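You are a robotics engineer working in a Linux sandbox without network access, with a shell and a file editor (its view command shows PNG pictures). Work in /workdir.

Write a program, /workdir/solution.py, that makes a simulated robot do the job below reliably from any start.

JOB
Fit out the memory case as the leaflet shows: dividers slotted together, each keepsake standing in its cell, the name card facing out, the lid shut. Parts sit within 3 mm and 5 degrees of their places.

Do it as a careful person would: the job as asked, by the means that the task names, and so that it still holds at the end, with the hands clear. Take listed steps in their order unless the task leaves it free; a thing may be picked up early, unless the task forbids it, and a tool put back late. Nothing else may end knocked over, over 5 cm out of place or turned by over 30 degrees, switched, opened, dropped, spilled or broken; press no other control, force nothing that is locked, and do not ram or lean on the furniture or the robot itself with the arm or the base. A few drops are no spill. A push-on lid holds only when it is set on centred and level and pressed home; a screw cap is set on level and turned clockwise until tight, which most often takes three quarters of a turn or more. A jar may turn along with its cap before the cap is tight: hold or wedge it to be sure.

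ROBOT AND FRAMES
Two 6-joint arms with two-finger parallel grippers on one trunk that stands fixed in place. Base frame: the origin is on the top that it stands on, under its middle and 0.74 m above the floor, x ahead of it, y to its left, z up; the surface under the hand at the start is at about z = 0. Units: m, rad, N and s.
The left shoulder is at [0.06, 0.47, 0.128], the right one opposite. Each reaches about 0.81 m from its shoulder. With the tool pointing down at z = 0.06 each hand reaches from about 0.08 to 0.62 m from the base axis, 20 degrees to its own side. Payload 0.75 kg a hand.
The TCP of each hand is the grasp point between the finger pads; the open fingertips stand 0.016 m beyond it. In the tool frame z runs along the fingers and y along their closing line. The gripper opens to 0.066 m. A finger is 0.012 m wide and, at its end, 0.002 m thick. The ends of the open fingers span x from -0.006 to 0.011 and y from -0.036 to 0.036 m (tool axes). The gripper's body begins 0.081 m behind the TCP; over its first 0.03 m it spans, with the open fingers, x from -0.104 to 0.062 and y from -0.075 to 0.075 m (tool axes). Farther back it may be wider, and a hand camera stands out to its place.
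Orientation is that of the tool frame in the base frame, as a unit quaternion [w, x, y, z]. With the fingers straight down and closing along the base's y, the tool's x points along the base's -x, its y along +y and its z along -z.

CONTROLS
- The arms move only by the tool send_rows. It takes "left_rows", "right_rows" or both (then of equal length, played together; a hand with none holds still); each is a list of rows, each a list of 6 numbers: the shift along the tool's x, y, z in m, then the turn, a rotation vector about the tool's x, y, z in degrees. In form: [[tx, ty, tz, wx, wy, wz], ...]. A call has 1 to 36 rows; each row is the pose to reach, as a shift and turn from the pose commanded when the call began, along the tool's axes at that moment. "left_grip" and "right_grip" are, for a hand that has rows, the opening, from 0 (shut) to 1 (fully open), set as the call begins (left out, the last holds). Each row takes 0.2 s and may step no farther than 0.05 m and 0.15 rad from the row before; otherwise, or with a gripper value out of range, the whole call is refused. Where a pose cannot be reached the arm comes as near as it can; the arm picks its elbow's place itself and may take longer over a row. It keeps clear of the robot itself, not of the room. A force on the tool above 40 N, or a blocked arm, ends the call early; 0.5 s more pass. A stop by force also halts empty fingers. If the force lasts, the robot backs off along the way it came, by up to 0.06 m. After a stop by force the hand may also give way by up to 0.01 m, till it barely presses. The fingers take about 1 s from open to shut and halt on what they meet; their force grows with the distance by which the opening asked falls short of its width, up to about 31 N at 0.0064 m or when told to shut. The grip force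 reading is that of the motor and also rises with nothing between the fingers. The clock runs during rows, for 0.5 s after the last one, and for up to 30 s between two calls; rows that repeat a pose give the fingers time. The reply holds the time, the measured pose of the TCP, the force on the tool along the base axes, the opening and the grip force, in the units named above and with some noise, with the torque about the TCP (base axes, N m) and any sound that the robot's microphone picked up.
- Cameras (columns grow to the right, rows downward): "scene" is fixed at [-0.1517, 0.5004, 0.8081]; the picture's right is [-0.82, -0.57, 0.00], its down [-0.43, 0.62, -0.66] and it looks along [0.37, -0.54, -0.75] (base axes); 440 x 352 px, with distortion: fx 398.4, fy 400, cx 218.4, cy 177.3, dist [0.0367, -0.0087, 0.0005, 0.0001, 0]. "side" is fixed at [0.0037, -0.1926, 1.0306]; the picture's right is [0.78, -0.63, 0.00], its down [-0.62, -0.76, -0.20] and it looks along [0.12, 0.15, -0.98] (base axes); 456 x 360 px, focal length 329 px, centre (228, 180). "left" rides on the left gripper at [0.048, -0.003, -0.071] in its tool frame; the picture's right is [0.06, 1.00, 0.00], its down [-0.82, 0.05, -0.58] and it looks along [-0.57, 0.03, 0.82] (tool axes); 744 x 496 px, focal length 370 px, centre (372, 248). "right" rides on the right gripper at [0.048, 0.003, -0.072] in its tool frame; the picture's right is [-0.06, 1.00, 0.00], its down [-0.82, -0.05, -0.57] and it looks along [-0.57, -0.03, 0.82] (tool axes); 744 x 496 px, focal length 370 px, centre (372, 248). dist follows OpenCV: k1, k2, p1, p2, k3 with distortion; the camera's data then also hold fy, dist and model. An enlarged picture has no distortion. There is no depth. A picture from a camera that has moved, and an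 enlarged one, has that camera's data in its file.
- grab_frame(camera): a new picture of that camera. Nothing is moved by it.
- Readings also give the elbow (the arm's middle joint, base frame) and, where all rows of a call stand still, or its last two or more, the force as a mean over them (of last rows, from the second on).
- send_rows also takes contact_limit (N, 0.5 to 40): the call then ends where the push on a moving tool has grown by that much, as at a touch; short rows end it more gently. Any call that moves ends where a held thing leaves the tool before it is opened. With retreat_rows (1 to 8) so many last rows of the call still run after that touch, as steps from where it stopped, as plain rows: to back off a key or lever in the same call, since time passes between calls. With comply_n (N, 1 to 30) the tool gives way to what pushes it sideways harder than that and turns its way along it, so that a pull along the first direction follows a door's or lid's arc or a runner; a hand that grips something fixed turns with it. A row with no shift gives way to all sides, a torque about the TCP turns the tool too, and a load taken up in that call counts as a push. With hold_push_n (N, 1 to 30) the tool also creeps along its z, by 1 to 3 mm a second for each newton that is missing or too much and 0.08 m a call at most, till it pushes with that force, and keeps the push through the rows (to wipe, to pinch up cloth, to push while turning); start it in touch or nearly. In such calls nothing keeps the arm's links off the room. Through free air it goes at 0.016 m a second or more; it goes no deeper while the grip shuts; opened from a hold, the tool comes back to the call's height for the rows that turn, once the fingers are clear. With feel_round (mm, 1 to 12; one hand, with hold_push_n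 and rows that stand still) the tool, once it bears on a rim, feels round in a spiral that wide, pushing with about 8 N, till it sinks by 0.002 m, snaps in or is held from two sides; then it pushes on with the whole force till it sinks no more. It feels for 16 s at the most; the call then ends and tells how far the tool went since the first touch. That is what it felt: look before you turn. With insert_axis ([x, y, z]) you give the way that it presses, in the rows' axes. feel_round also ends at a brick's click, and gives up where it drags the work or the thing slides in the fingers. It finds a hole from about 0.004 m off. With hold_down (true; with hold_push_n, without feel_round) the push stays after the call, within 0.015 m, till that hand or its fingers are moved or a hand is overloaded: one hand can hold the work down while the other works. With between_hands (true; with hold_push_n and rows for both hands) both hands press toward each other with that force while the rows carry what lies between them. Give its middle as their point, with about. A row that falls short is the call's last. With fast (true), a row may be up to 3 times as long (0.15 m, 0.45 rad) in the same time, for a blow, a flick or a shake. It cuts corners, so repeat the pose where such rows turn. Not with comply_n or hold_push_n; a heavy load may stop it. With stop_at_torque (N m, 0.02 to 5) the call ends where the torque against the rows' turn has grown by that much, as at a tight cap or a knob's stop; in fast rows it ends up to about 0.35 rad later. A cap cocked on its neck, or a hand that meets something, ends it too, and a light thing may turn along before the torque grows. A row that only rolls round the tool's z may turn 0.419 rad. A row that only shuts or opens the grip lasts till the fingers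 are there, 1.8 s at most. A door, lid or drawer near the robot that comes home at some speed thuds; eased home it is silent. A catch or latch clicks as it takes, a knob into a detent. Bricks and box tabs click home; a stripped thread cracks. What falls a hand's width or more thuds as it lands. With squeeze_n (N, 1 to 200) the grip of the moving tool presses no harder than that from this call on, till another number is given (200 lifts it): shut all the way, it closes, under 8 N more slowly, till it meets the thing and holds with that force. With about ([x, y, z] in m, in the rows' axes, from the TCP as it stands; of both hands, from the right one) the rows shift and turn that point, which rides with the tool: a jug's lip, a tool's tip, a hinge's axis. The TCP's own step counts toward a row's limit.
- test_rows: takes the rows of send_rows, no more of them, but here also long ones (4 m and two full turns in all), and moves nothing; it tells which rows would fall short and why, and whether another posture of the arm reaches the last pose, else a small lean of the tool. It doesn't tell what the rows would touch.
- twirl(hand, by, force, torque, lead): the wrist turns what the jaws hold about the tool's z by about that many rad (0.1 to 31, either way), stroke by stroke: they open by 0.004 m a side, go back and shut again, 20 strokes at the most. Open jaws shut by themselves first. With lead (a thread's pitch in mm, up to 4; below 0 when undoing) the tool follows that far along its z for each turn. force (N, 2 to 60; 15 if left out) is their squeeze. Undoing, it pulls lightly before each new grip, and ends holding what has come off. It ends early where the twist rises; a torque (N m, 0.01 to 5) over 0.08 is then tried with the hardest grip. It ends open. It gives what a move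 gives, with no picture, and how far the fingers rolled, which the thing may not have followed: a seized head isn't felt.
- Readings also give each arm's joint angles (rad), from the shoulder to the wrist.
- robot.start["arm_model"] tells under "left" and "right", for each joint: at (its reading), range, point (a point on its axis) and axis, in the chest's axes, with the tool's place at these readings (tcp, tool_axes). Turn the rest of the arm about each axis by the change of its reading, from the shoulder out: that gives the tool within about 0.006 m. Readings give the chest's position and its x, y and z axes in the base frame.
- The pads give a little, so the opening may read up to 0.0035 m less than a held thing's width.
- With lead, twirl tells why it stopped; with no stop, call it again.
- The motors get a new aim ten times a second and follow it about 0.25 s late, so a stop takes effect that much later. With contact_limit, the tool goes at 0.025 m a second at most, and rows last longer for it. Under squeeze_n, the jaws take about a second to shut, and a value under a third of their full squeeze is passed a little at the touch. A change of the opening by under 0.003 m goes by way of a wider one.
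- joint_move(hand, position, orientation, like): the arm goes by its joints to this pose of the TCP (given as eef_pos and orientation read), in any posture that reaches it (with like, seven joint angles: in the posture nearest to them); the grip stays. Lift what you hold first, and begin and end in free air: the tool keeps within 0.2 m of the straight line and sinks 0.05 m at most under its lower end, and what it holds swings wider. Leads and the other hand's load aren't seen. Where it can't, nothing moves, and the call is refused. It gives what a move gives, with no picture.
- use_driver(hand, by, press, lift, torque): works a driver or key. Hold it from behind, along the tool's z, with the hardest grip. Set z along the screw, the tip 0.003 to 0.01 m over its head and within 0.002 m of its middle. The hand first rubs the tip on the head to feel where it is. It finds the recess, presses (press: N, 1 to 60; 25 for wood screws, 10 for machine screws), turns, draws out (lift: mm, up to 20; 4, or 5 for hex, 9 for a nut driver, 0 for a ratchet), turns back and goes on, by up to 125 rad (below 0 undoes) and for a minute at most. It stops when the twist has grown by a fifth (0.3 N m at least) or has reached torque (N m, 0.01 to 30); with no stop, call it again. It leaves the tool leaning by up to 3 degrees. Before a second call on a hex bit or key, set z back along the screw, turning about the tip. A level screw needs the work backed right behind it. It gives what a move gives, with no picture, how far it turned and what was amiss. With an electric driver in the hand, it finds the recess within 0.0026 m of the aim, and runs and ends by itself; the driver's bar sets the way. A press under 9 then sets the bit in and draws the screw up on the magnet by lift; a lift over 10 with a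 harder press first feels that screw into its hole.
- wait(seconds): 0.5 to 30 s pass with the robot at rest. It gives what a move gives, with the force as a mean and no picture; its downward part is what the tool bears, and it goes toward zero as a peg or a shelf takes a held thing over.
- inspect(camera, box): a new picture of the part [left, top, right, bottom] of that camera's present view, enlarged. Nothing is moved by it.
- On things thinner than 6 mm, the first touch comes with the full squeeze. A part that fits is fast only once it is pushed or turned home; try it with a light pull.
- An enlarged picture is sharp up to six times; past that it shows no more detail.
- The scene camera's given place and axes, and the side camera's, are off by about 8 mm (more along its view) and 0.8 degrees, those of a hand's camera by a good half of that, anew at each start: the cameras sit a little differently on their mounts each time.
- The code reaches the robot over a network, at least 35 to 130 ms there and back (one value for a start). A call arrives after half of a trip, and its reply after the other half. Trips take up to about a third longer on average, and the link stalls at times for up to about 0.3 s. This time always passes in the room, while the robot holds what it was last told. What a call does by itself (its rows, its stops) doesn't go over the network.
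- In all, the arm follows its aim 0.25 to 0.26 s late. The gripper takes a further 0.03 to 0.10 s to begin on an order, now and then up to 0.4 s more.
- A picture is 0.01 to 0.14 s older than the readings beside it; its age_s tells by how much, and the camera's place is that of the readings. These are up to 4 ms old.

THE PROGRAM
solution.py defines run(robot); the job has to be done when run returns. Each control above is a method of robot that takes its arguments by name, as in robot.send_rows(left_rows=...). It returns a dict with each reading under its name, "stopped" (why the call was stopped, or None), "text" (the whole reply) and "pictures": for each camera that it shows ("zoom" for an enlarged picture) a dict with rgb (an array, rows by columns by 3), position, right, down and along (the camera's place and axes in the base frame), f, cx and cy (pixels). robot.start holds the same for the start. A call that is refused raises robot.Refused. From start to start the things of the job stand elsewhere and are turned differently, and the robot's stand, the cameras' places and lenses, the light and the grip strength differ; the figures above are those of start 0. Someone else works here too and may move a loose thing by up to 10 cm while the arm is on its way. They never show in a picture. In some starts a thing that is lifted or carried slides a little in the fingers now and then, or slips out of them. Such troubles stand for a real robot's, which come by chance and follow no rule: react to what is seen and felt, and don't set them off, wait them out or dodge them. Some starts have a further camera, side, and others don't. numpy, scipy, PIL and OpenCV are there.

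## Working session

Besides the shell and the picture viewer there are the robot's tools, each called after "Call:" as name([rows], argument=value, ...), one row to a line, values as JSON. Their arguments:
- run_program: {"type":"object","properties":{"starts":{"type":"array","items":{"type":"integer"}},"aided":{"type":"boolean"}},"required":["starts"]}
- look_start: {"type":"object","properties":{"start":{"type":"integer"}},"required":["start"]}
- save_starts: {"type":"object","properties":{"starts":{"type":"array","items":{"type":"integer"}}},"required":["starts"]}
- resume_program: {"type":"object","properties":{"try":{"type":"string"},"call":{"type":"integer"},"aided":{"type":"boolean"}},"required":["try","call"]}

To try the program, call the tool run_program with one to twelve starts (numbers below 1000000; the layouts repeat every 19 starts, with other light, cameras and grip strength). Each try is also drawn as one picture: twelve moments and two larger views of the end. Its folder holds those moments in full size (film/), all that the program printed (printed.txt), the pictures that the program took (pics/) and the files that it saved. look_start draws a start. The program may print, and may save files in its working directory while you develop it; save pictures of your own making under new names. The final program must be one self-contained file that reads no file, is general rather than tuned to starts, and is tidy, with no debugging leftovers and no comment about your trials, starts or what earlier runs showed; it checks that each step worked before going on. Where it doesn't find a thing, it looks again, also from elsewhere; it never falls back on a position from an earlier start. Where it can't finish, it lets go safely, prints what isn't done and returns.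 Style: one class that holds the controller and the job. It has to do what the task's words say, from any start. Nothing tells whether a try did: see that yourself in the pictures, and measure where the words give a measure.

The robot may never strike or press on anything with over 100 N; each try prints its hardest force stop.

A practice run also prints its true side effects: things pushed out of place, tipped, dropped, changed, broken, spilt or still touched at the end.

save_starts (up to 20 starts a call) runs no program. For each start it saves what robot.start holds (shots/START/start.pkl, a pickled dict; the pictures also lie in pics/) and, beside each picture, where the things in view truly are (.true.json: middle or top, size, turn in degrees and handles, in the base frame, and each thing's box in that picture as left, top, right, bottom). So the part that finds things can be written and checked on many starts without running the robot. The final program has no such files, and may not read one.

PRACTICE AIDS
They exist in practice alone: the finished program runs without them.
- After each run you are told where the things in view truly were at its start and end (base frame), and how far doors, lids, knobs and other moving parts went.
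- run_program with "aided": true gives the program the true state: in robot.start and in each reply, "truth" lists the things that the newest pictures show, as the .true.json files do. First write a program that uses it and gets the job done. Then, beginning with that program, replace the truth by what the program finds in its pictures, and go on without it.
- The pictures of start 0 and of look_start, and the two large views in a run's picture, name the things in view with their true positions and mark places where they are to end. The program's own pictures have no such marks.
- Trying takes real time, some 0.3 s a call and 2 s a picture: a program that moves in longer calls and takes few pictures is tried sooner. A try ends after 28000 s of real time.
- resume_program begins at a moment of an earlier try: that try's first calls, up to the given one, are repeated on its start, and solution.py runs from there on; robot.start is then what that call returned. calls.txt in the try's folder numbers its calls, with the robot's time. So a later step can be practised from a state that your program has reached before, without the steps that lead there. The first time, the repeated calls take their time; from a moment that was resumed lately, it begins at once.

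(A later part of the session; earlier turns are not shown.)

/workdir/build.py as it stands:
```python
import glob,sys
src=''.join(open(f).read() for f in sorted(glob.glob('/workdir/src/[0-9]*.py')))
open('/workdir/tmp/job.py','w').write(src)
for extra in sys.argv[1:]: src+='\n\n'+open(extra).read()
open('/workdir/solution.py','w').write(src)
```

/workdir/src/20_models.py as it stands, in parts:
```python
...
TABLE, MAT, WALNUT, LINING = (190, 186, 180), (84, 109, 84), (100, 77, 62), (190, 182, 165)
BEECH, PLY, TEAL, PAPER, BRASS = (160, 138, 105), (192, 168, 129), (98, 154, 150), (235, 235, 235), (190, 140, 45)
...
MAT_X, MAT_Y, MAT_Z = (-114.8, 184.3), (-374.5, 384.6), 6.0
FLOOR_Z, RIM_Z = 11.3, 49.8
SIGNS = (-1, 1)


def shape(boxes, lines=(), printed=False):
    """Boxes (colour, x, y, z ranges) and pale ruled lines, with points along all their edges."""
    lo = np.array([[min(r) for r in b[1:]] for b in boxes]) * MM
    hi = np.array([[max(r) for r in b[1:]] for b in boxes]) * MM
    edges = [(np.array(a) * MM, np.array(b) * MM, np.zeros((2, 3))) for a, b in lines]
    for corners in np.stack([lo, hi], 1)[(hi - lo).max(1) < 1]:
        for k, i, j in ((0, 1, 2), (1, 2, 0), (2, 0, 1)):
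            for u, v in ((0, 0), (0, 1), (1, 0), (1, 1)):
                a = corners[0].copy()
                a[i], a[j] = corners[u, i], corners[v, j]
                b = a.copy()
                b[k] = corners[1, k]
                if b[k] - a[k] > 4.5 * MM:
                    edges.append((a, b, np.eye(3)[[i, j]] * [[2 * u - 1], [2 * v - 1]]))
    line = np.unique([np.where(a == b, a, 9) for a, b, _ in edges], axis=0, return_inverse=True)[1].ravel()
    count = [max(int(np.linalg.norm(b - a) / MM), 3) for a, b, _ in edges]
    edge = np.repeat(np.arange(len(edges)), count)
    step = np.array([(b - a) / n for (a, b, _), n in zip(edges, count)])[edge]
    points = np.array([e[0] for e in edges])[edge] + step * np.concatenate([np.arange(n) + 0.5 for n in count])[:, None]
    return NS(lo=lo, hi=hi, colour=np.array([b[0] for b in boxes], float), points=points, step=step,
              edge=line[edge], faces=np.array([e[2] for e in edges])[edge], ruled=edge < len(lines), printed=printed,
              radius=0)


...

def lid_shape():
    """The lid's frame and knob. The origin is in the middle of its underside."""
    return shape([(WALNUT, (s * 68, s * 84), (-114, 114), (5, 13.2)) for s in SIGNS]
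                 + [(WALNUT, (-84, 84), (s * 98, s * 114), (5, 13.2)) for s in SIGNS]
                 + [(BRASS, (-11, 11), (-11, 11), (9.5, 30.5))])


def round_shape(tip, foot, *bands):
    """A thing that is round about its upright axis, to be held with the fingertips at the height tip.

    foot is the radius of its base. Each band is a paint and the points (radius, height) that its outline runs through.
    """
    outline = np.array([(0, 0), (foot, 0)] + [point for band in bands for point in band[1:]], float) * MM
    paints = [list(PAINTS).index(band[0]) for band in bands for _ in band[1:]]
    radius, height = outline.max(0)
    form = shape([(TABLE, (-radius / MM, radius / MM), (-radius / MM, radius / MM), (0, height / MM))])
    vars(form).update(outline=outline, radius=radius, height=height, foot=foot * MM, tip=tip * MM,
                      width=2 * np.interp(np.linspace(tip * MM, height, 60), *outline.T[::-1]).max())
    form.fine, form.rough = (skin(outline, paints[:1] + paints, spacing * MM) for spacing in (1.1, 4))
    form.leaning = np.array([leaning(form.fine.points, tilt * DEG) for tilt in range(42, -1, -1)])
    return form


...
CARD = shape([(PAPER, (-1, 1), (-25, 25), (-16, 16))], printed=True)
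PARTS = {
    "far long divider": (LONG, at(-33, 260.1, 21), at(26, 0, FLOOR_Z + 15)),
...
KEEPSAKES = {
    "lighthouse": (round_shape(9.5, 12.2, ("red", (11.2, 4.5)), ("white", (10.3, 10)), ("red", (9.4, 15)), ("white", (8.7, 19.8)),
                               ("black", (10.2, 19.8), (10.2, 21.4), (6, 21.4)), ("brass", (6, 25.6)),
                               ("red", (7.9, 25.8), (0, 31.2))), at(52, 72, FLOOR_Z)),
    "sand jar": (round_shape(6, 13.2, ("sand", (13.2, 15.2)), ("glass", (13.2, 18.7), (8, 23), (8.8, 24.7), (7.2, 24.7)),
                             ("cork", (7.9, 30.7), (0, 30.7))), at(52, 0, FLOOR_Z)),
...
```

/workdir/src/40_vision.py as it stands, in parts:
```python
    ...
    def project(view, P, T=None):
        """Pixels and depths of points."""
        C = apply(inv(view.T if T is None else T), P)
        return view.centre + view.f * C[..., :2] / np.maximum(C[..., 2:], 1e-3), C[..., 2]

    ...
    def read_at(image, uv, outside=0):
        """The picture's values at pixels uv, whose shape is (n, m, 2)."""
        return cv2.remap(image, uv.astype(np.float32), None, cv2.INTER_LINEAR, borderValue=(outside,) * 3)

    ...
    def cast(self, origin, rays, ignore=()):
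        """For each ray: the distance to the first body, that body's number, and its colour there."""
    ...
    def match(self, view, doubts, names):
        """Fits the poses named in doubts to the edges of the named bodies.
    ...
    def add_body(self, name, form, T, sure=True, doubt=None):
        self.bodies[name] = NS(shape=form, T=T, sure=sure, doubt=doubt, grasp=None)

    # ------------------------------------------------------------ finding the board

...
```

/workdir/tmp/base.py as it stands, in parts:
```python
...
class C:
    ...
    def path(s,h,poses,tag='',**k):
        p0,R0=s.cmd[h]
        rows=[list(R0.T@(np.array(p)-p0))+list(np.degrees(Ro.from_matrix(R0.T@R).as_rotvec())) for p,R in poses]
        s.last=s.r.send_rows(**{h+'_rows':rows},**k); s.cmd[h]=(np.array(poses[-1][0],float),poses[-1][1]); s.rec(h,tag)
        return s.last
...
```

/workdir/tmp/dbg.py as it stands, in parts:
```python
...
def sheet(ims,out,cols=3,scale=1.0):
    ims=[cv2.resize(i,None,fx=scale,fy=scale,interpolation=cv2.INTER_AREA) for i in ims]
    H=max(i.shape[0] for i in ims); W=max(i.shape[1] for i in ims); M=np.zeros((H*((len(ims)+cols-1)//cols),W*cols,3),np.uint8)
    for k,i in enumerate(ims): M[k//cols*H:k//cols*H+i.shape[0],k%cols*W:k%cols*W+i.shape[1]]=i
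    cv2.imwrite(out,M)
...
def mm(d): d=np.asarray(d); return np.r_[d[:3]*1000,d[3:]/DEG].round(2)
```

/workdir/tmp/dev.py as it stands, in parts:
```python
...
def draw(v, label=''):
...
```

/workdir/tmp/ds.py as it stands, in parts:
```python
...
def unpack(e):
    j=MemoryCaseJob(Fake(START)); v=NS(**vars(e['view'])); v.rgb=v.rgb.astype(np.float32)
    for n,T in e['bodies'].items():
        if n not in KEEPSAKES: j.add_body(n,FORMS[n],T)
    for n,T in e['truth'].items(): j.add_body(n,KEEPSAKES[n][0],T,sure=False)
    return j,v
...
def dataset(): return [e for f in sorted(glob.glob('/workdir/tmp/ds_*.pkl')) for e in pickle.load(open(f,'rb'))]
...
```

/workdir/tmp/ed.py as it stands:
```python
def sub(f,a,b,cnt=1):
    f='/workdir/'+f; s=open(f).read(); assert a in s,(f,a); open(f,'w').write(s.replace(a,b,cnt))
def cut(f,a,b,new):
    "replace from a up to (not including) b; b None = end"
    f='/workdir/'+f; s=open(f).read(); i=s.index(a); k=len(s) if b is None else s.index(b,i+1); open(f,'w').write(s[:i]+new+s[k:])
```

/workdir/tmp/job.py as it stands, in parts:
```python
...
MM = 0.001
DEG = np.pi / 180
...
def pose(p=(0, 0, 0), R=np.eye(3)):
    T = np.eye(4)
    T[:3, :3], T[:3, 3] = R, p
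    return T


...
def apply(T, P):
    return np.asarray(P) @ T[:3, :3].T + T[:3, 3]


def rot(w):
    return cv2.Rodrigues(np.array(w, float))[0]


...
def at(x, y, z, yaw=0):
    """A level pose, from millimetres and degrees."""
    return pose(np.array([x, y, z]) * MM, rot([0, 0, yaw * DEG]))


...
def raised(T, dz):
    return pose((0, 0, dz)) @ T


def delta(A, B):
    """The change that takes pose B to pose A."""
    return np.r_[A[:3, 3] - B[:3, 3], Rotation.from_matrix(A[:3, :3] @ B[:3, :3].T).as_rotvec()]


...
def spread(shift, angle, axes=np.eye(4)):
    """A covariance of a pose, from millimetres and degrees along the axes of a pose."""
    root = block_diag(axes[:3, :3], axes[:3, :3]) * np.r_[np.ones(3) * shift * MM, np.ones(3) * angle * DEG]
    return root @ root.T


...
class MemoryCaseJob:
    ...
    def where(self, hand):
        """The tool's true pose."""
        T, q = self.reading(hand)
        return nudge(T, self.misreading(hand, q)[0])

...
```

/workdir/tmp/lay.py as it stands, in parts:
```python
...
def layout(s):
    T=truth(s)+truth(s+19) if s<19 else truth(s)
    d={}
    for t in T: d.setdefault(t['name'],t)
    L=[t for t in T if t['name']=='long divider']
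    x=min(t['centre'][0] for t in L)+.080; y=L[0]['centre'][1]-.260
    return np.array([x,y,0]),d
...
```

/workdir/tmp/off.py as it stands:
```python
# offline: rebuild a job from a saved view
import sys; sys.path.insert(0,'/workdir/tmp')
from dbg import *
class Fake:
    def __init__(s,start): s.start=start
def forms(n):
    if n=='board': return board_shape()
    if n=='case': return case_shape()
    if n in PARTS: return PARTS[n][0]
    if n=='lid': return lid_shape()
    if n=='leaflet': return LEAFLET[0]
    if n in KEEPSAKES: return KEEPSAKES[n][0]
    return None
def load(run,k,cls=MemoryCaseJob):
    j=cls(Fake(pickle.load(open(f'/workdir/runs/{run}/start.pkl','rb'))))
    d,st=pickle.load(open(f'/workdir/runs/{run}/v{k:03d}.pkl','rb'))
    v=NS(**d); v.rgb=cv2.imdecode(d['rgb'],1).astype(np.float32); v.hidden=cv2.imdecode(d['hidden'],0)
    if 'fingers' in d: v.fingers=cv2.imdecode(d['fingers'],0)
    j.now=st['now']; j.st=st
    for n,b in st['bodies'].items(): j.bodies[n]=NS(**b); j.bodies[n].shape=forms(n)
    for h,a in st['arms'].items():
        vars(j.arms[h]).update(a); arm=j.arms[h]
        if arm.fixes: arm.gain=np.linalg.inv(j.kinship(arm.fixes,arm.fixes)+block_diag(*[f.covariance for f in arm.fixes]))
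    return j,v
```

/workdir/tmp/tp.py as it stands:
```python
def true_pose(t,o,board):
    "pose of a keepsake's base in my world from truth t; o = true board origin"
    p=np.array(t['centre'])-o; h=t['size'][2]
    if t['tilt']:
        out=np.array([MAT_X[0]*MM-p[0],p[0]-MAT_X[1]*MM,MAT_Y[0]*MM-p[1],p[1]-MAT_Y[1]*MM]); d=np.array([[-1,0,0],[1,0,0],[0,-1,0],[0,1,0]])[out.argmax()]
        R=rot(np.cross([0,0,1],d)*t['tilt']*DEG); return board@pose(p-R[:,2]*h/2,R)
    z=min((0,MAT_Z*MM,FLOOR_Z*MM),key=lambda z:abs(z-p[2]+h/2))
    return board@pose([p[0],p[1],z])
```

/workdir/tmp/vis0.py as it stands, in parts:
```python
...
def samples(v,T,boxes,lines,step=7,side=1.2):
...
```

View /workdir/tmp/a.png

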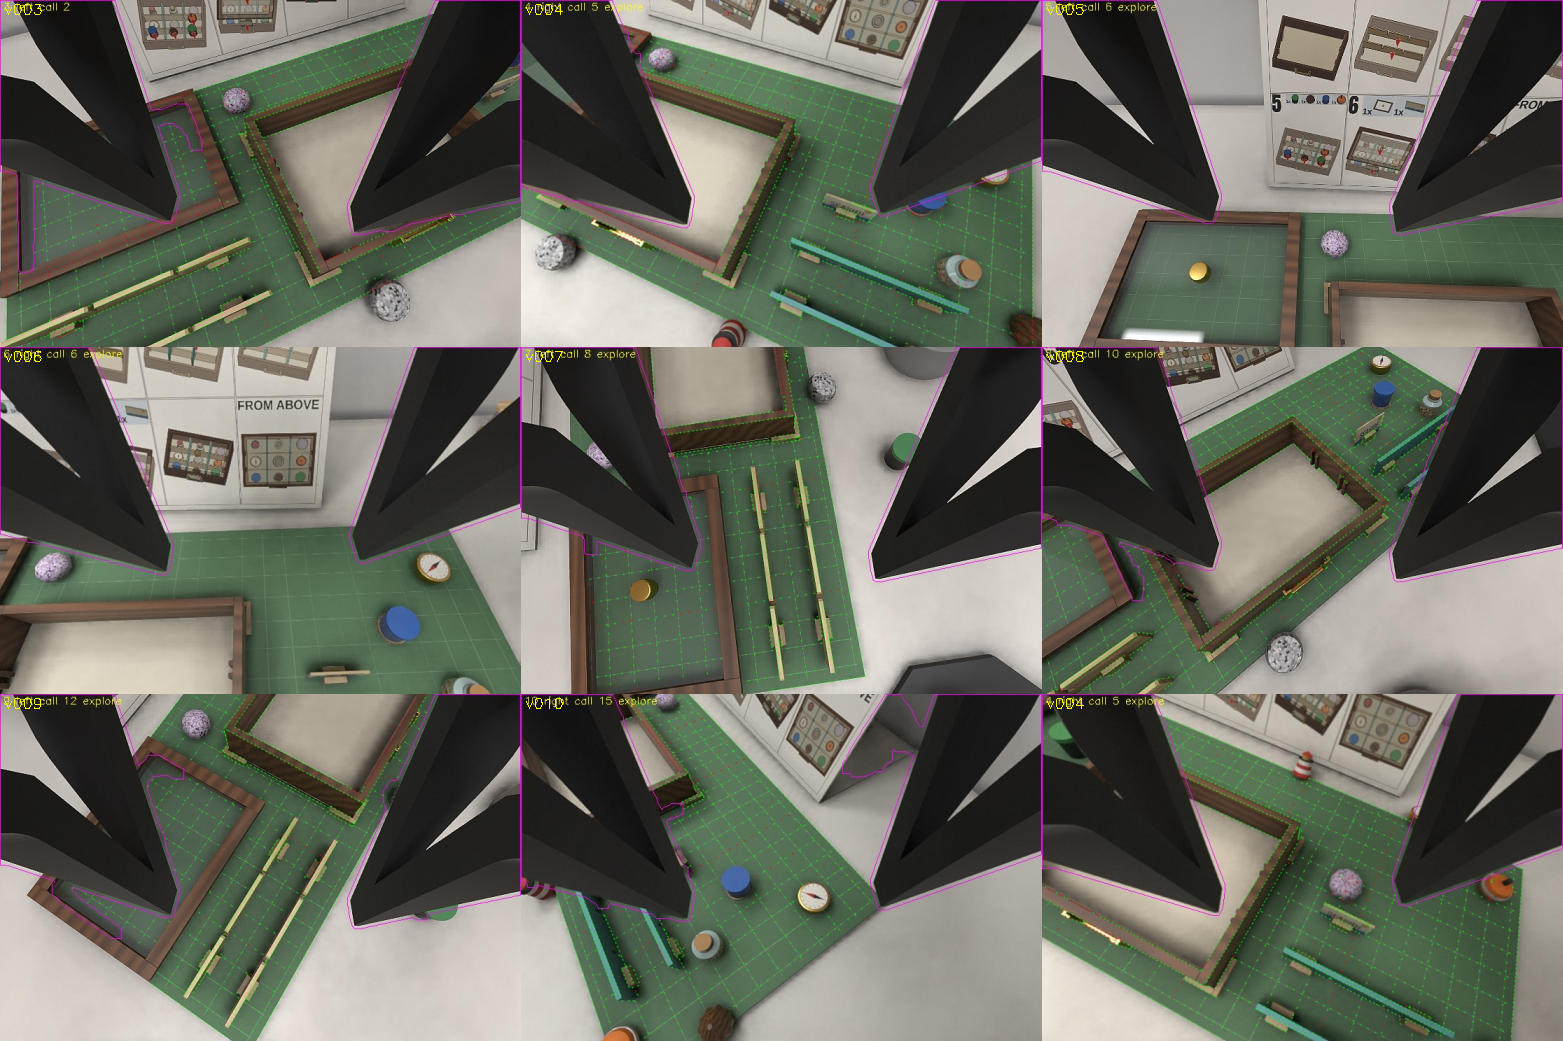

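```bash
cd /workdir && cat > tmp/p1.py <<'EOF'
import sys; sys.path.insert(0,'/workdir/tmp')
from ed import *
cut('src/40_vision.py','    # ------------------------------------------------------------ finding the board',None,'''    # ------------------------------------------------------------ finding the board and the lid

    def top_down(self, view, z):
        """The view laid onto the level plane at z: the plane's points, their tones, and which of them show."""
        P = np.dstack([GROUND, np.full(GROUND.shape[:2], z)])
        uv, depth = self.project(view, P)
        return P, self.tones(self.read_at(view.rgb, uv)), (self.read_at(view.hidden, uv, 1) == 0) & (depth > 0.02)

    @staticmethod
    def place_pattern(layers, pattern, size, yaws):
        """The level pose at which a pattern, one map of weights for each top-down layer, scores best, and that score."""
        u, v = np.meshgrid(*[np.arange(-size, size + 1, CELL)] * 2, indexing="ij")
        best = None
        for yaw in yaws:
            weights = pattern(u * np.cos(yaw * DEG) + v * np.sin(yaw * DEG), v * np.cos(yaw * DEG) - u * np.sin(yaw * DEG))
            score = sum(cv2.filter2D(layer.astype(np.float32), -1, weight.astype(np.float32), borderType=cv2.BORDER_CONSTANT)
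                        for layer, weight in zip(layers, weights))
            spot = np.unravel_index(score.argmax(), score.shape)
            if best is None or score[spot] > best[1]:
                best = at(*GROUND[spot] / MM, 0, yaw), score[spot]
        return best

    def find_board(self, views):
        """The rough pose of the board: where its outline best covers the green in the views."""
        def pattern(x, y):
            out = np.max([MAT_X[0] - x, x - MAT_X[1], MAT_Y[0] - y, y - MAT_Y[1]], 0)
            return [np.where((out > 0) | ((np.abs(x) < 90) & (np.abs(y) < 120)), -1.0 * (out < 40), 1)]
        votes = 0
        for view in views:
            _, tones, shows = self.top_down(view, MAT_Z * MM)
            votes += shows * np.where((tones[..., 1] < -0.14) & (tones[..., 2] < -0.11), 1, -0.6 * (tones[..., 0] > -0.6))
        return self.place_pattern([votes], pattern, 450, range(-180, 180, 2))[0]

    def spot_lid(self, view):
        """Looks for the lid's wooden frame anywhere in a view; if it is there, the lid becomes a body."""
        def pattern(x, y):
            out = np.maximum(np.abs(x) - 84, np.abs(y) - 114)
            frame = np.abs(out + 8) < 7.5
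            return (frame - 0.6 * (np.abs(np.abs(out + 8) - 22) < 7)) / frame.sum(), -1.0 * frame / frame.sum()
        P, tones, shows = self.top_down(view, 17 * MM)
        eye, off = view.T[:3, 3], tones - self.arms[view.camera].tint - self.tones(np.array(WALNUT))
        shows[shows] = self.cast(eye, P[shows] - eye, ["lid"])[0] > 1
        wood = (off[..., 0] < 0.6) & (np.abs(off[..., 1]) < 0.17) & (np.abs(off[..., 2]) < 0.17)
        T, score = self.place_pattern([shows & wood, shows & ~wood], pattern, 170, range(-90, 90, 3))
        self.lid_score = score
        if score < 0.3:
            return False
        self.add_body("lid", LID, raised(T, 5 * MM), sure=False)
        share, count = self.match(view, {"lid": spread([4, 4, 1], [1, 1, 2])}, ["lid"])[1]["lid"]
        self.lid_sup = share, count
        if share < 0.6 or count < 30:
            del self.bodies["lid"]
        return "lid" in self.bodies

''')
cut('src/20_models.py','def lid_shape():','def round_shape','')
sub('src/20_models.py','''PARTS = {''','''# The lid's frame and knob, about the middle of its underside, and its pose on the shut case.
LID = shape([(WALNUT, (s * 68, s * 84), (-114, 114), (5, 13.2)) for s in SIGNS]
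            + [(WALNUT, (-84, 84), (s * 98, s * 114), (5, 13.2)) for s in SIGNS] + [(BRASS, (-11, 11), (-11, 11), (9.5, 30.5))])
PARTS = {''')
sub('src/20_models.py','''SIGNS = (-1, 1)
''','''SIGNS = (-1, 1)
# The grid on which the table is mapped from above.
CELL = 5
GROUND = np.dstack(np.meshgrid(np.arange(-300, 900, CELL), np.arange(-800, 800, CELL), indexing="ij")) * MM
''')
sub('tmp/off.py','return lid_shape()','return LID'); sub('tmp/t10.py','lid_shape()','LID'); sub('tmp/ds.py','lid_shape()','LID')
EOF
python3 tmp/p1.py && python3 build.py && cat > tmp/t17.py <<'EOF'
from ds import *
D=dataset(); TINT=pickle.load(open('/workdir/tmp/tint.pkl','rb')); out=[]
for i,e in enumerate(D):
    if i%2!=int(sys.argv[1]): continue
    j,v=unpack(e); j.arms[v.camera].tint=TINT[e['tag'][:2]]
    s=int(e['tag'][0][1:]) if e['tag'][0][0]=='s' else int(e['tag'][0].split('start')[1])
    o,d=layout(s%19); t=d['glazed lid']; L=j.bodies['board'].T@pose([*(np.array(t['centre'])-o)[:2],.006],rot([0,0,(t['yaw']+90)*DEG]))
    j.bodies.pop('lid',None)
    for n in KEEPSAKES: j.bodies.pop(n,None)
    j.lid_sup=None; t0=time.time(); ok=j.spot_lid(v); dt=time.time()-t0
    P=apply(L,LID.points[::10]); vis=(j.read_at(v.hidden,j.project(v,P)[0][None],1)==0).mean()
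    if vis>.15 or j.lid_score>.2:
        err=None
        if ok: err=min((mm(delta(j.bodies['lid'].T@at(0,0,0,a),L)) for a in (0,180)),key=lambda x:abs(x[5]))
        print(i,e['tag'],'vis %.2f score %.2f'%(vis,j.lid_score),j.lid_sup and np.round(j.lid_sup,2),err,'%.1fs'%dt,flush=True)
EOF
export OMP_NUM_THREADS=1 OPENBLAS_NUM_THREADS=1; cd tmp; (python3 t17.py 0 > o0.txt 2>&1 &  python3 t17.py 1 > o1.txt 2>&1; wait); sort -n o0.txt o1.txt | cut -c1-150
```

```text
0 ('014_start0', 'left', 3) vis 0.58 score 0.63 [  1. 254.] [ 0.66  0.14 -0.58  0.44 -0.35  0.05] 1.0s
2 ('014_start0', 'left', 5) vis 0.76 score 0.64 [  0.76 206.  ] [ 0.2   0.06  0.6  -0.37 -0.29 -0.04] 0.9s
4 ('014_start0', 'left', 7) vis 0.63 score 0.56 [  0.65 159.  ] [-0.18  0.17  0.33  0.07  0.23  0.04] 0.9s
5 ('014_start0', 'left', 8) vis 0.17 score 0.21 None None 0.8s
6 ('014_start0', 'left', 9) vis 0.67 score 0.68 [  0.9 186. ] [ 0.08  0.09  0.03 -0.09  0.2  -0.08] 0.9s
10 ('014_start0', 'right', 13) vis 0.65 score 0.65 [  0.7 154. ] [ 0.83  1.38 -1.18  0.1  -0.13 -0.26] 0.8s
11 ('014_start0', 'left', 14) vis 0.77 score 0.77 [  0.75 156.  ] [ 0.21  0.01 -0.17  0.36  0.21  0.19] 0.9s
20 ('014_start0', 'right', 55) vis 1.00 score 0.46 [ 0.65 37.  ] [ 2.58 -3.54 -1.15  0.72 -0.02  1.69] 1.1s
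35 ('014_start0', 'right', 70) vis 0.19 score 0.18 None None 0.6s
43 ('014_start0', 'right', 78) vis 0.27 score 0.36 [  0.76 106.  ] [-26.66 -29.61  -1.45   0.07   0.02 -89.86] 0.9s
44 ('014_start0', 'right', 79) vis 0.49 score 0.50 [  0.78 183.  ] [ 1.83  1.48 -1.49  0.1  -0.38 -0.04] 0.9s
51 ('014_start0', 'left', 86) vis 0.76 score 0.63 [  0.76 208.  ] [ 0.26  0.09  0.48 -0.33 -0.29 -0.05] 0.8s
54 ('014_start0', 'left', 89) vis 0.15 score 0.21 None None 0.8s
55 ('014_start0', 'left', 90) vis 0.24 score 0.26 None None 0.9s
56 ('014_start6', 'left', 3) vis 0.18 score 0.19 None None 0.9s
58 ('014_start6', 'left', 5) vis 0.22 score 0.16 None None 0.8s
60 ('014_start6', 'left', 7) vis 0.22 score 0.22 None None 0.9s
61 ('014_start6', 'left', 8) vis 0.66 score 0.60 [  0.75 185.  ] [ 0.09 -0.97 -1.72 -1.25  1.67  0.2 ] 1.0s
66 ('014_start6', 'left', 13) vis 0.76 score 0.65 [  0.77 160.  ] [-0.04 -0.95 -1.79 -1.64  1.59  0.05] 1.0s
82 ('s0', 'left', 0) vis 0.76 score 0.67 [  0.8 223. ] [ 0.26  0.06  0.5  -0.3  -0.41 -0.11] 1.1s
84 ('s1', 'left', 0) vis 0.50 score 0.46 [  0.72 171.  ] [ 2.31  1.89 -2.5   0.93  1.15  0.37] 1.0s
86 ('s2', 'left', 0) vis 0.75 score 0.79 [  0.8 159. ] [ 0.27  0.17 -0.33  0.1  -0.03 -0.03] 1.0s
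88 ('s3', 'left', 0) vis 0.54 score 0.60 [ 0.76 90.  ] [ 0.44  0.14 -0.55  0.05  0.01 -0.21] 0.9s
90 ('s4', 'left', 0) vis 0.59 score 0.58 [  0.74 183.  ] [ 2.18  0.84 -2.2   0.82  0.55  0.25] 1.0s
92 ('s5', 'left', 0) vis 0.35 score 0.35 [  0.87 113.  ] [ 0.53 -8.91 -0.76 -0.27 -0.05  0.14] 0.9s
94 ('s6', 'left', 0) vis 0.22 score 0.16 None None 0.8s
96 ('s7', 'left', 0) vis 0.68 score 0.67 [  0.7 191. ] [ 0.07  0.03  0.24 -0.18  0.33  0.1 ] 0.8s
98 ('s8', 'left', 0) vis 0.56 score 0.53 [  0.65 148.  ] [ 1.92  1.2  -2.14  0.85  0.89  0.46] 0.9s
100 ('s9', 'left', 0) vis 0.70 score 0.62 [  0.74 152.  ] [ 0.41  0.51 -0.35  0.01  0.11 -0.12] 0.9s
102 ('s10', 'left', 0) vis 0.65 score 0.67 [  0.88 148.  ] [ 0.35  0.48 -0.96  0.04  0.27 -0.1 ] 1.0s
104 ('s11', 'left', 0) vis 0.75 score 0.78 [  0.79 132.  ] [ 0.15  0.25 -0.53  0.17 -0.02  0.02] 1.0s
106 ('s12', 'left', 0) vis 0.36 score 0.38 [  0.77 154.  ] [ 0.91  1.92 -1.28  0.79  0.37  0.28] 1.0s
108 ('s13', 'left', 0) vis 0.52 score 0.44 [ 0.56 81.  ] None 1.1s
110 ('s14', 'left', 0) vis 0.51 score 0.53 [  0.64 137.  ] [ 1.23  0.59 -1.56  0.54  0.55  0.29] 1.0s
111 ('s14', 'right', 0) vis 0.24 score 0.24 None None 1.0s
112 ('s15', 'left', 0) vis 0.59 score 0.57 [  0.71 173.  ] [ 1.73  1.34 -2.31  0.78  0.98  0.8 ] 1.0s
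114 ('s16', 'left', 0) vis 0.23 score 0.25 None None 0.9s
116 ('s17', 'left', 0) vis 0.51 score 0.29 None None 1.0s
119 ('s19', 'left', 0) vis 0.76 score 0.72 [  0.71 224.  ] [ 0.31  0.27 -0.49  0.05  0.01 -0.  ] 1.1s
121 ('s20', 'left', 0) vis 0.66 score 0.61 [  0.68 178.  ] [ 0.17  0.02  0.17 -0.07 -0.14 -0.08] 1.1s
123 ('s21', 'left', 0) vis 0.70 score 0.75 [  0.83 116.  ] [ 0.21  0.29 -0.41  0.16 -0.15 -0.03] 1.1s
125 ('s22', 'left', 0) vis 0.54 score 0.60 [  0.97 206.  ] [ 0.6   0.6  -1.13  0.06 -0.1  -0.02] 1.1s
127 ('s23', 'left', 0) vis 0.54 score 0.56 [  0.7 156. ] [ 2.53  1.31 -2.46  0.82  0.87  0.56] 1.1s
129 ('s24', 'left', 0) vis 0.41 score 0.41 [  0.89 105.  ] [ 0.25 -9.13 -0.8  -0.21  0.05  0.11] 1.2s
131 ('s25', 'left', 0) vis 0.26 score 0.21 None None 0.9s
133 ('s26', 'left', 0) vis 0.69 score 0.64 [  0.66 142.  ] [ 0.01 -0.18  0.61 -0.29 -0.11 -0.02] 1.0s
135 ('s27', 'left', 0) vis 0.51 score 0.41 [  0.67 153.  ] [ 2.31  1.63 -2.41  0.82  0.73  0.34] 1.2s
136 ('s27', 'right', 0) vis 0.18 score 0.20 None None 1.0s
137 ('s28', 'left', 0) vis 0.29 score 0.26 None None 0.9s
139 ('s29', 'left', 0) vis 0.32 score 0.31 [  0.82 114.  ] [ 2.61  1.34 -2.78  0.78  0.15 -0.2 ] 1.0s
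141 ('s30', 'left', 0) vis 0.70 score 0.74 [  0.84 122.  ] [ 0.14  0.18 -0.33  0.12 -0.07  0.  ] 1.0s
143 ('s31', 'left', 0) vis 0.43 score 0.41 [  0.75 148.  ] [ 1.98  1.99 -2.6   0.33  1.13  0.11] 1.1s
145 ('s32', 'left', 0) vis 0.54 score 0.48 [ 0.62 95.  ] [ 0.02 -0.1   0.45 -0.14 -0.06 -0.02] 1.1s
147 ('s33', 'left', 0) vis 0.72 score 0.61 [  0.68 199.  ] [ 0.13  0.15 -0.15 -0.03 -0.04 -0.04] 1.1s
149 ('s34', 'left', 0) vis 0.48 score 0.43 [  0.68 127.  ] [ 1.16  2.61 -0.84  2.23  1.44  1.43] 1.0s
151 ('s35', 'left', 0) vis 0.51 score 0.61 [  0.91 135.  ] [ 0.64  0.39 -0.77 -0.01  0.06 -0.21] 1.1s
153 ('s36', 'left', 0) vis 0.42 score 0.39 [  0.7 100. ] [ 0.37 -0.33 -1.41 -2.01  1.18 -0.08] 1.4s
155 ('s37', 'left', 0) vis 0.49 score 0.23 None None 0.9s
```

```bash
cd /workdir/tmp && cat > t18.py <<'EOF'
from ds import *
D=dataset(); TINT=pickle.load(open('/workdir/tmp/tint.pkl','rb')); ims=[]
for i in map(int,sys.argv[1:]):
    e=D[i]; j,v=unpack(e); j.arms[v.camera].tint=TINT[e['tag'][:2]]
    s=int(e['tag'][0][1:]) if e['tag'][0][0]=='s' else int(e['tag'][0].split('start')[1])
    o,d=layout(s%19); t=d['glazed lid']; L=j.bodies['board'].T@pose([*(np.array(t['centre'])-o)[:2],.006],rot([0,0,(t['yaw']+90)*DEG]))
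    j.add_body('lid',LID,L)
    print(j.match(v,{'lid':spread(.01,.01)},['lid'])[1])
    uv=v.samples.uv; a=np.maximum(uv.min(0)-15,0).astype(int); b=np.minimum(uv.max(0)+15,v.size).astype(int)
    S=v.samples; k=np.arange(len(S.uv))%3==0; S=NS(uv=S.uv[k],tangent=S.tangent[k],found=S.found[k])
    im=draw(v,S,z=2.5,gain=1.7)[::-1,::-1][int(a[1]*2.5):int(b[1]*2.5),int(a[0]*2.5):int(b[0]*2.5)][::-1,::-1]
    ims.append(np.ascontiguousarray(im))
sheet(ims,'a.png',2)
EOF
python3 t18.py 84 127 4 11
```

```text
{'lid': (np.float64(0.5666666666666667), np.int64(136))}
{'lid': (np.float64(0.595), np.int64(119))}
{'lid': (np.float64(0.6598360655737705), np.int64(161))}
{'lid': (np.float64(0.7598039215686274), np.int64(155))}
```

View /workdir/tmp/a.png

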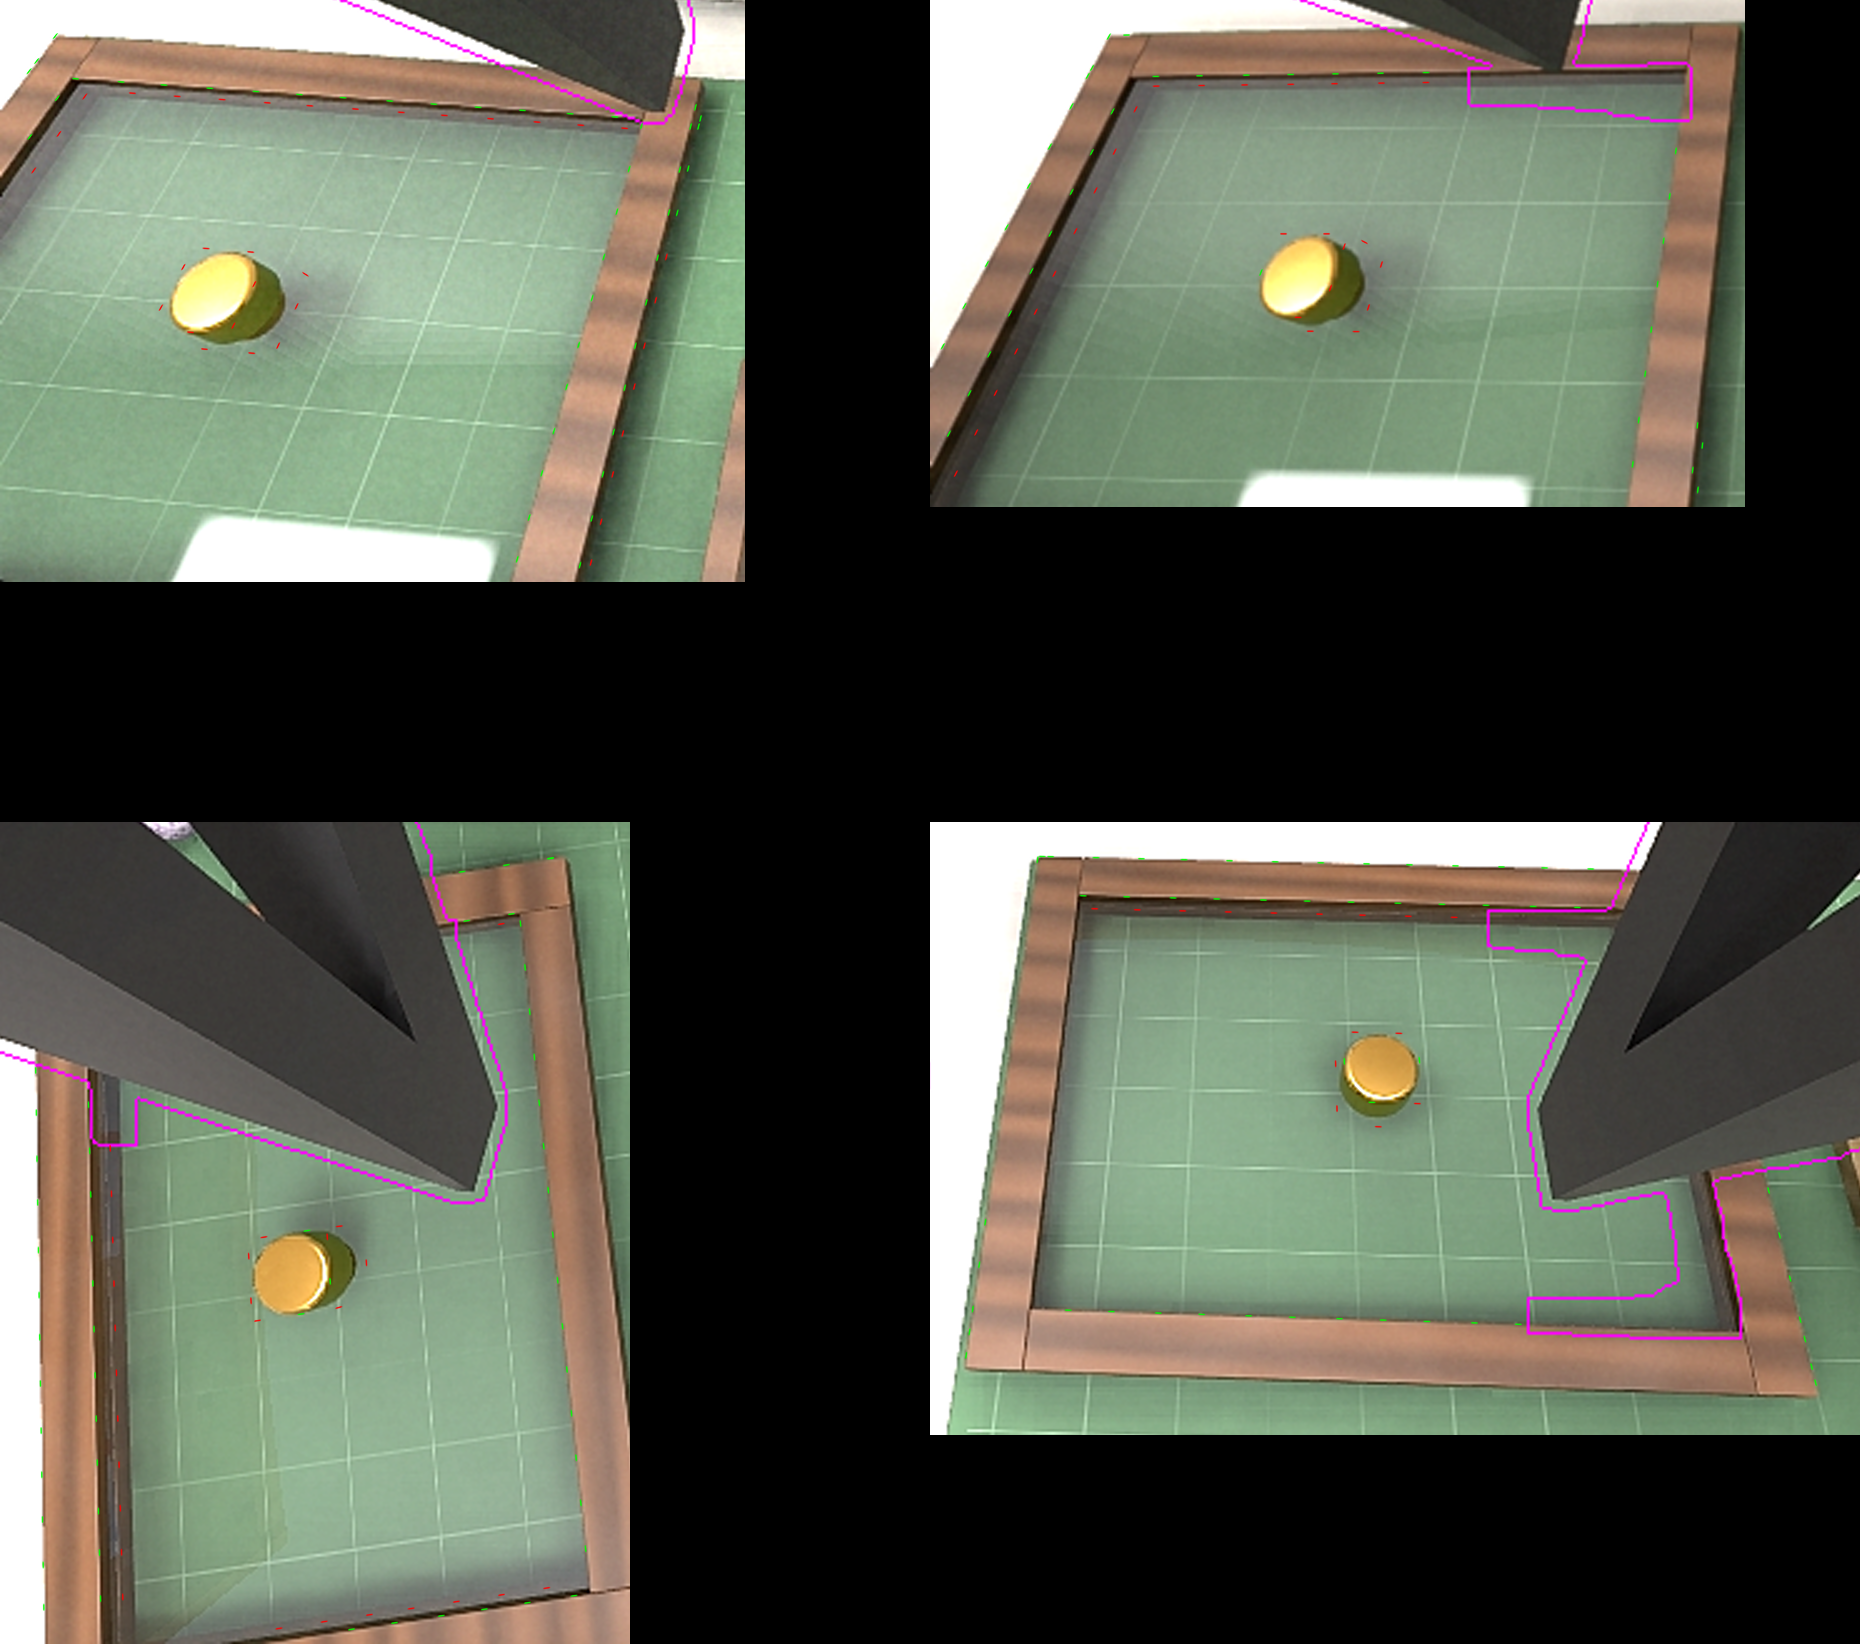

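```bash
cd /workdir && cat > tmp/p2.py <<'EOF'
import sys; sys.path.insert(0,'/workdir/tmp')
from ed import *
sub('src/20_models.py','''def shape(boxes, lines=(), printed=False):
    """Boxes (colour, x, y, z ranges) and pale ruled lines, with points along all their edges."""''','''def shape(boxes, lines=(), printed=False, level=None):
    """Boxes (colour, x, y, z ranges) and pale ruled lines, with points along their edges: all, or those at one level."""''')
sub('src/20_models.py','if b[k] - a[k] > 4.5 * MM:','if b[k] - a[k] > 4.5 * MM and (level is None or a[2] == level * MM):')
cut('src/20_models.py',"# The lid's frame and knob",'PARTS = {','''# The lid's frame and knob, about the middle of its underside. Its lip hangs 5 mm below the frame.
LID = shape([(WALNUT, (s * 68, s * 84), (-114, 114), (5, 13.2)) for s in SIGNS]
            + [(WALNUT, (-84, 84), (s * 98, s * 114), (5, 13.2)) for s in SIGNS]
            + [(BRASS, (-11, 11), (-11, 11), (9.5, 30.5))], level=13.2)
''')
sub('src/40_vision.py','if score < 0.3:','if score < 0.42:')
sub('src/40_vision.py','share < 0.6 or count < 30','share < 0.75 or count < 30')
EOF
python3 tmp/p2.py && python3 build.py; export OMP_NUM_THREADS=1 OPENBLAS_NUM_THREADS=1; cd tmp; (python3 t17.py 0 > o0.txt 2>&1 &  python3 t17.py 1 > o1.txt 2>&1; wait); sort -n o0.txt o1.txt | grep -v "None None" | cut -c1-150; python3 -c "
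import pickle
s=pickle.load(open('/workdir/shots/0/start.pkl','rb')); print(s['arm_model']['left']['range'])"; grep -c "sight True" ../runs/014_start0/printed.txt; grep -c "sight False" ../runs/014_start0/printed.txt
```

```text
0 ('014_start0', 'left', 3) vis 0.62 score 0.63 [  1. 192.] [ 0.04  0.06 -0.03  0.17 -0.04  0.05] 0.9s
2 ('014_start0', 'left', 5) vis 0.76 score 0.64 [  1. 163.] [ 0.12  0.19 -0.05 -0.1  -0.01  0.03] 0.9s
4 ('014_start0', 'left', 7) vis 0.58 score 0.56 [  1. 152.] [-0.19  0.14  0.28  0.06  0.18  0.02] 0.8s
6 ('014_start0', 'left', 9) vis 0.72 score 0.68 [  0.99 172.  ] [-0.09  0.08  0.1  -0.07  0.11 -0.06] 0.8s
10 ('014_start0', 'right', 13) vis 0.65 score 0.65 [  1. 144.] [ 0.37  0.71 -0.71  0.05 -0.02 -0.05] 1.0s
11 ('014_start0', 'left', 14) vis 0.76 score 0.77 [  1. 133.] [ 0.2  -0.03 -0.26  0.12  0.04  0.08] 0.9s
20 ('014_start0', 'right', 55) vis 1.00 score 0.46 [ 1. 30.] [ 2.06  1.44 -0.92 -0.01 -0.16  0.11] 0.8s
44 ('014_start0', 'right', 79) vis 0.48 score 0.50 [  1. 147.] [ 1.17  0.72 -1.04 -0.07 -0.24 -0.13] 1.0s
51 ('014_start0', 'left', 86) vis 0.76 score 0.63 [  1. 163.] [ 0.19  0.22 -0.11 -0.09 -0.05 -0.  ] 1.2s
61 ('014_start6', 'left', 8) vis 0.65 score 0.60 [  0.99 178.  ] [ 0.01 -0.98 -1.43 -1.42  1.74  0.23] 1.2s
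66 ('014_start6', 'left', 13) vis 0.74 score 0.65 [  1. 159.] [-0.03 -0.99 -1.74 -1.61  1.61  0.05] 1.2s
82 ('s0', 'left', 0) vis 0.76 score 0.67 [  1. 163.] [ 0.17  0.18 -0.05 -0.1  -0.06 -0.01] 1.0s
84 ('s1', 'left', 0) vis 0.46 score 0.46 [  1. 122.] [ 0.75  0.68 -0.85  0.3   0.6   0.24] 0.8s
86 ('s2', 'left', 0) vis 0.79 score 0.79 [  1. 162.] [ 0.25  0.16 -0.31  0.08  0.   -0.02] 0.8s
88 ('s3', 'left', 0) vis 0.52 score 0.60 [ 1. 85.] [ 0.35  0.2  -0.7   0.08 -0.07 -0.08] 0.9s
90 ('s4', 'left', 0) vis 0.57 score 0.58 [  0.99 161.  ] [ 0.6   0.24 -0.5   0.16  0.12  0.06] 1.0s
96 ('s7', 'left', 0) vis 0.66 score 0.67 [  1. 142.] [ 0.01 -0.09  0.16 -0.15  0.22  0.06] 0.9s
98 ('s8', 'left', 0) vis 0.53 score 0.53 [  1. 149.] [ 0.67  0.46 -0.67  0.22  0.18  0.1 ] 1.0s
100 ('s9', 'left', 0) vis 0.66 score 0.62 [  1. 132.] [ 0.29  0.32 -0.23  0.02  0.13 -0.08] 1.0s
102 ('s10', 'left', 0) vis 0.62 score 0.67 [  1. 113.] [ 0.25  0.33 -0.9   0.09  0.3  -0.07] 0.8s
104 ('s11', 'left', 0) vis 0.78 score 0.78 [  1. 131.] [ 0.16  0.24 -0.53  0.18 -0.05  0.02] 0.8s
108 ('s13', 'left', 0) vis 0.48 score 0.44 [ 1. 69.] [ 0.75  0.45 -0.73  0.25  0.19  0.07] 0.9s
110 ('s14', 'left', 0) vis 0.48 score 0.53 [  1. 123.] [ 0.54  0.29 -0.66  0.19  0.25  0.09] 0.9s
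112 ('s15', 'left', 0) vis 0.57 score 0.57 [  1. 154.] [ 0.64  0.54 -0.75  0.26  0.4   0.52] 1.0s
119 ('s19', 'left', 0) vis 0.75 score 0.72 [  1. 216.] [ 0.26  0.25 -0.44  0.03 -0.   -0.01] 1.2s
121 ('s20', 'left', 0) vis 0.64 score 0.61 [  1. 175.] [ 0.16  0.03  0.09 -0.03 -0.12 -0.06] 1.3s
123 ('s21', 'left', 0) vis 0.75 score 0.75 [  1. 115.] [ 0.14  0.21 -0.32  0.17 -0.11  0.01] 1.2s
125 ('s22', 'left', 0) vis 0.57 score 0.60 [  1. 148.] [ 0.31  0.31 -0.79  0.01 -0.04 -0.01] 1.0s
127 ('s23', 'left', 0) vis 0.51 score 0.56 [  1. 107.] [ 0.7   0.52 -0.81  0.23  0.29  0.18] 0.9s
133 ('s26', 'left', 0) vis 0.66 score 0.64 [  1. 119.] [-0.01 -0.02  0.16 -0.11 -0.04  0.01] 0.8s
141 ('s30', 'left', 0) vis 0.75 score 0.74 [  1. 120.] [ 0.16  0.18 -0.36  0.12 -0.07 -0.  ] 0.9s
145 ('s32', 'left', 0) vis 0.51 score 0.48 [ 1. 77.] [-0.21  0.23 -0.42  0.2  -0.25 -0.27] 0.8s
147 ('s33', 'left', 0) vis 0.72 score 0.61 [  1. 196.] [ 0.11  0.14 -0.11 -0.05 -0.04 -0.06] 0.9s
149 ('s34', 'left', 0) vis 0.44 score 0.43 [  1. 142.] [ 0.66  0.75 -0.86  0.35  0.28  0.56] 0.9s
151 ('s35', 'left', 0) vis 0.51 score 0.61 [ 1. 98.] [ 0.32  0.3  -0.71 -0.01  0.11 -0.04] 1.0s
[[-3.05433, 3.05433], [-1.81514, 1.22173], [0.0, 0.0], [0.03491, 3.10669], [-3.05433, 3.05433], [-1.8326, 2.19911], [-3.05433, 3.05433]]
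21
0
```

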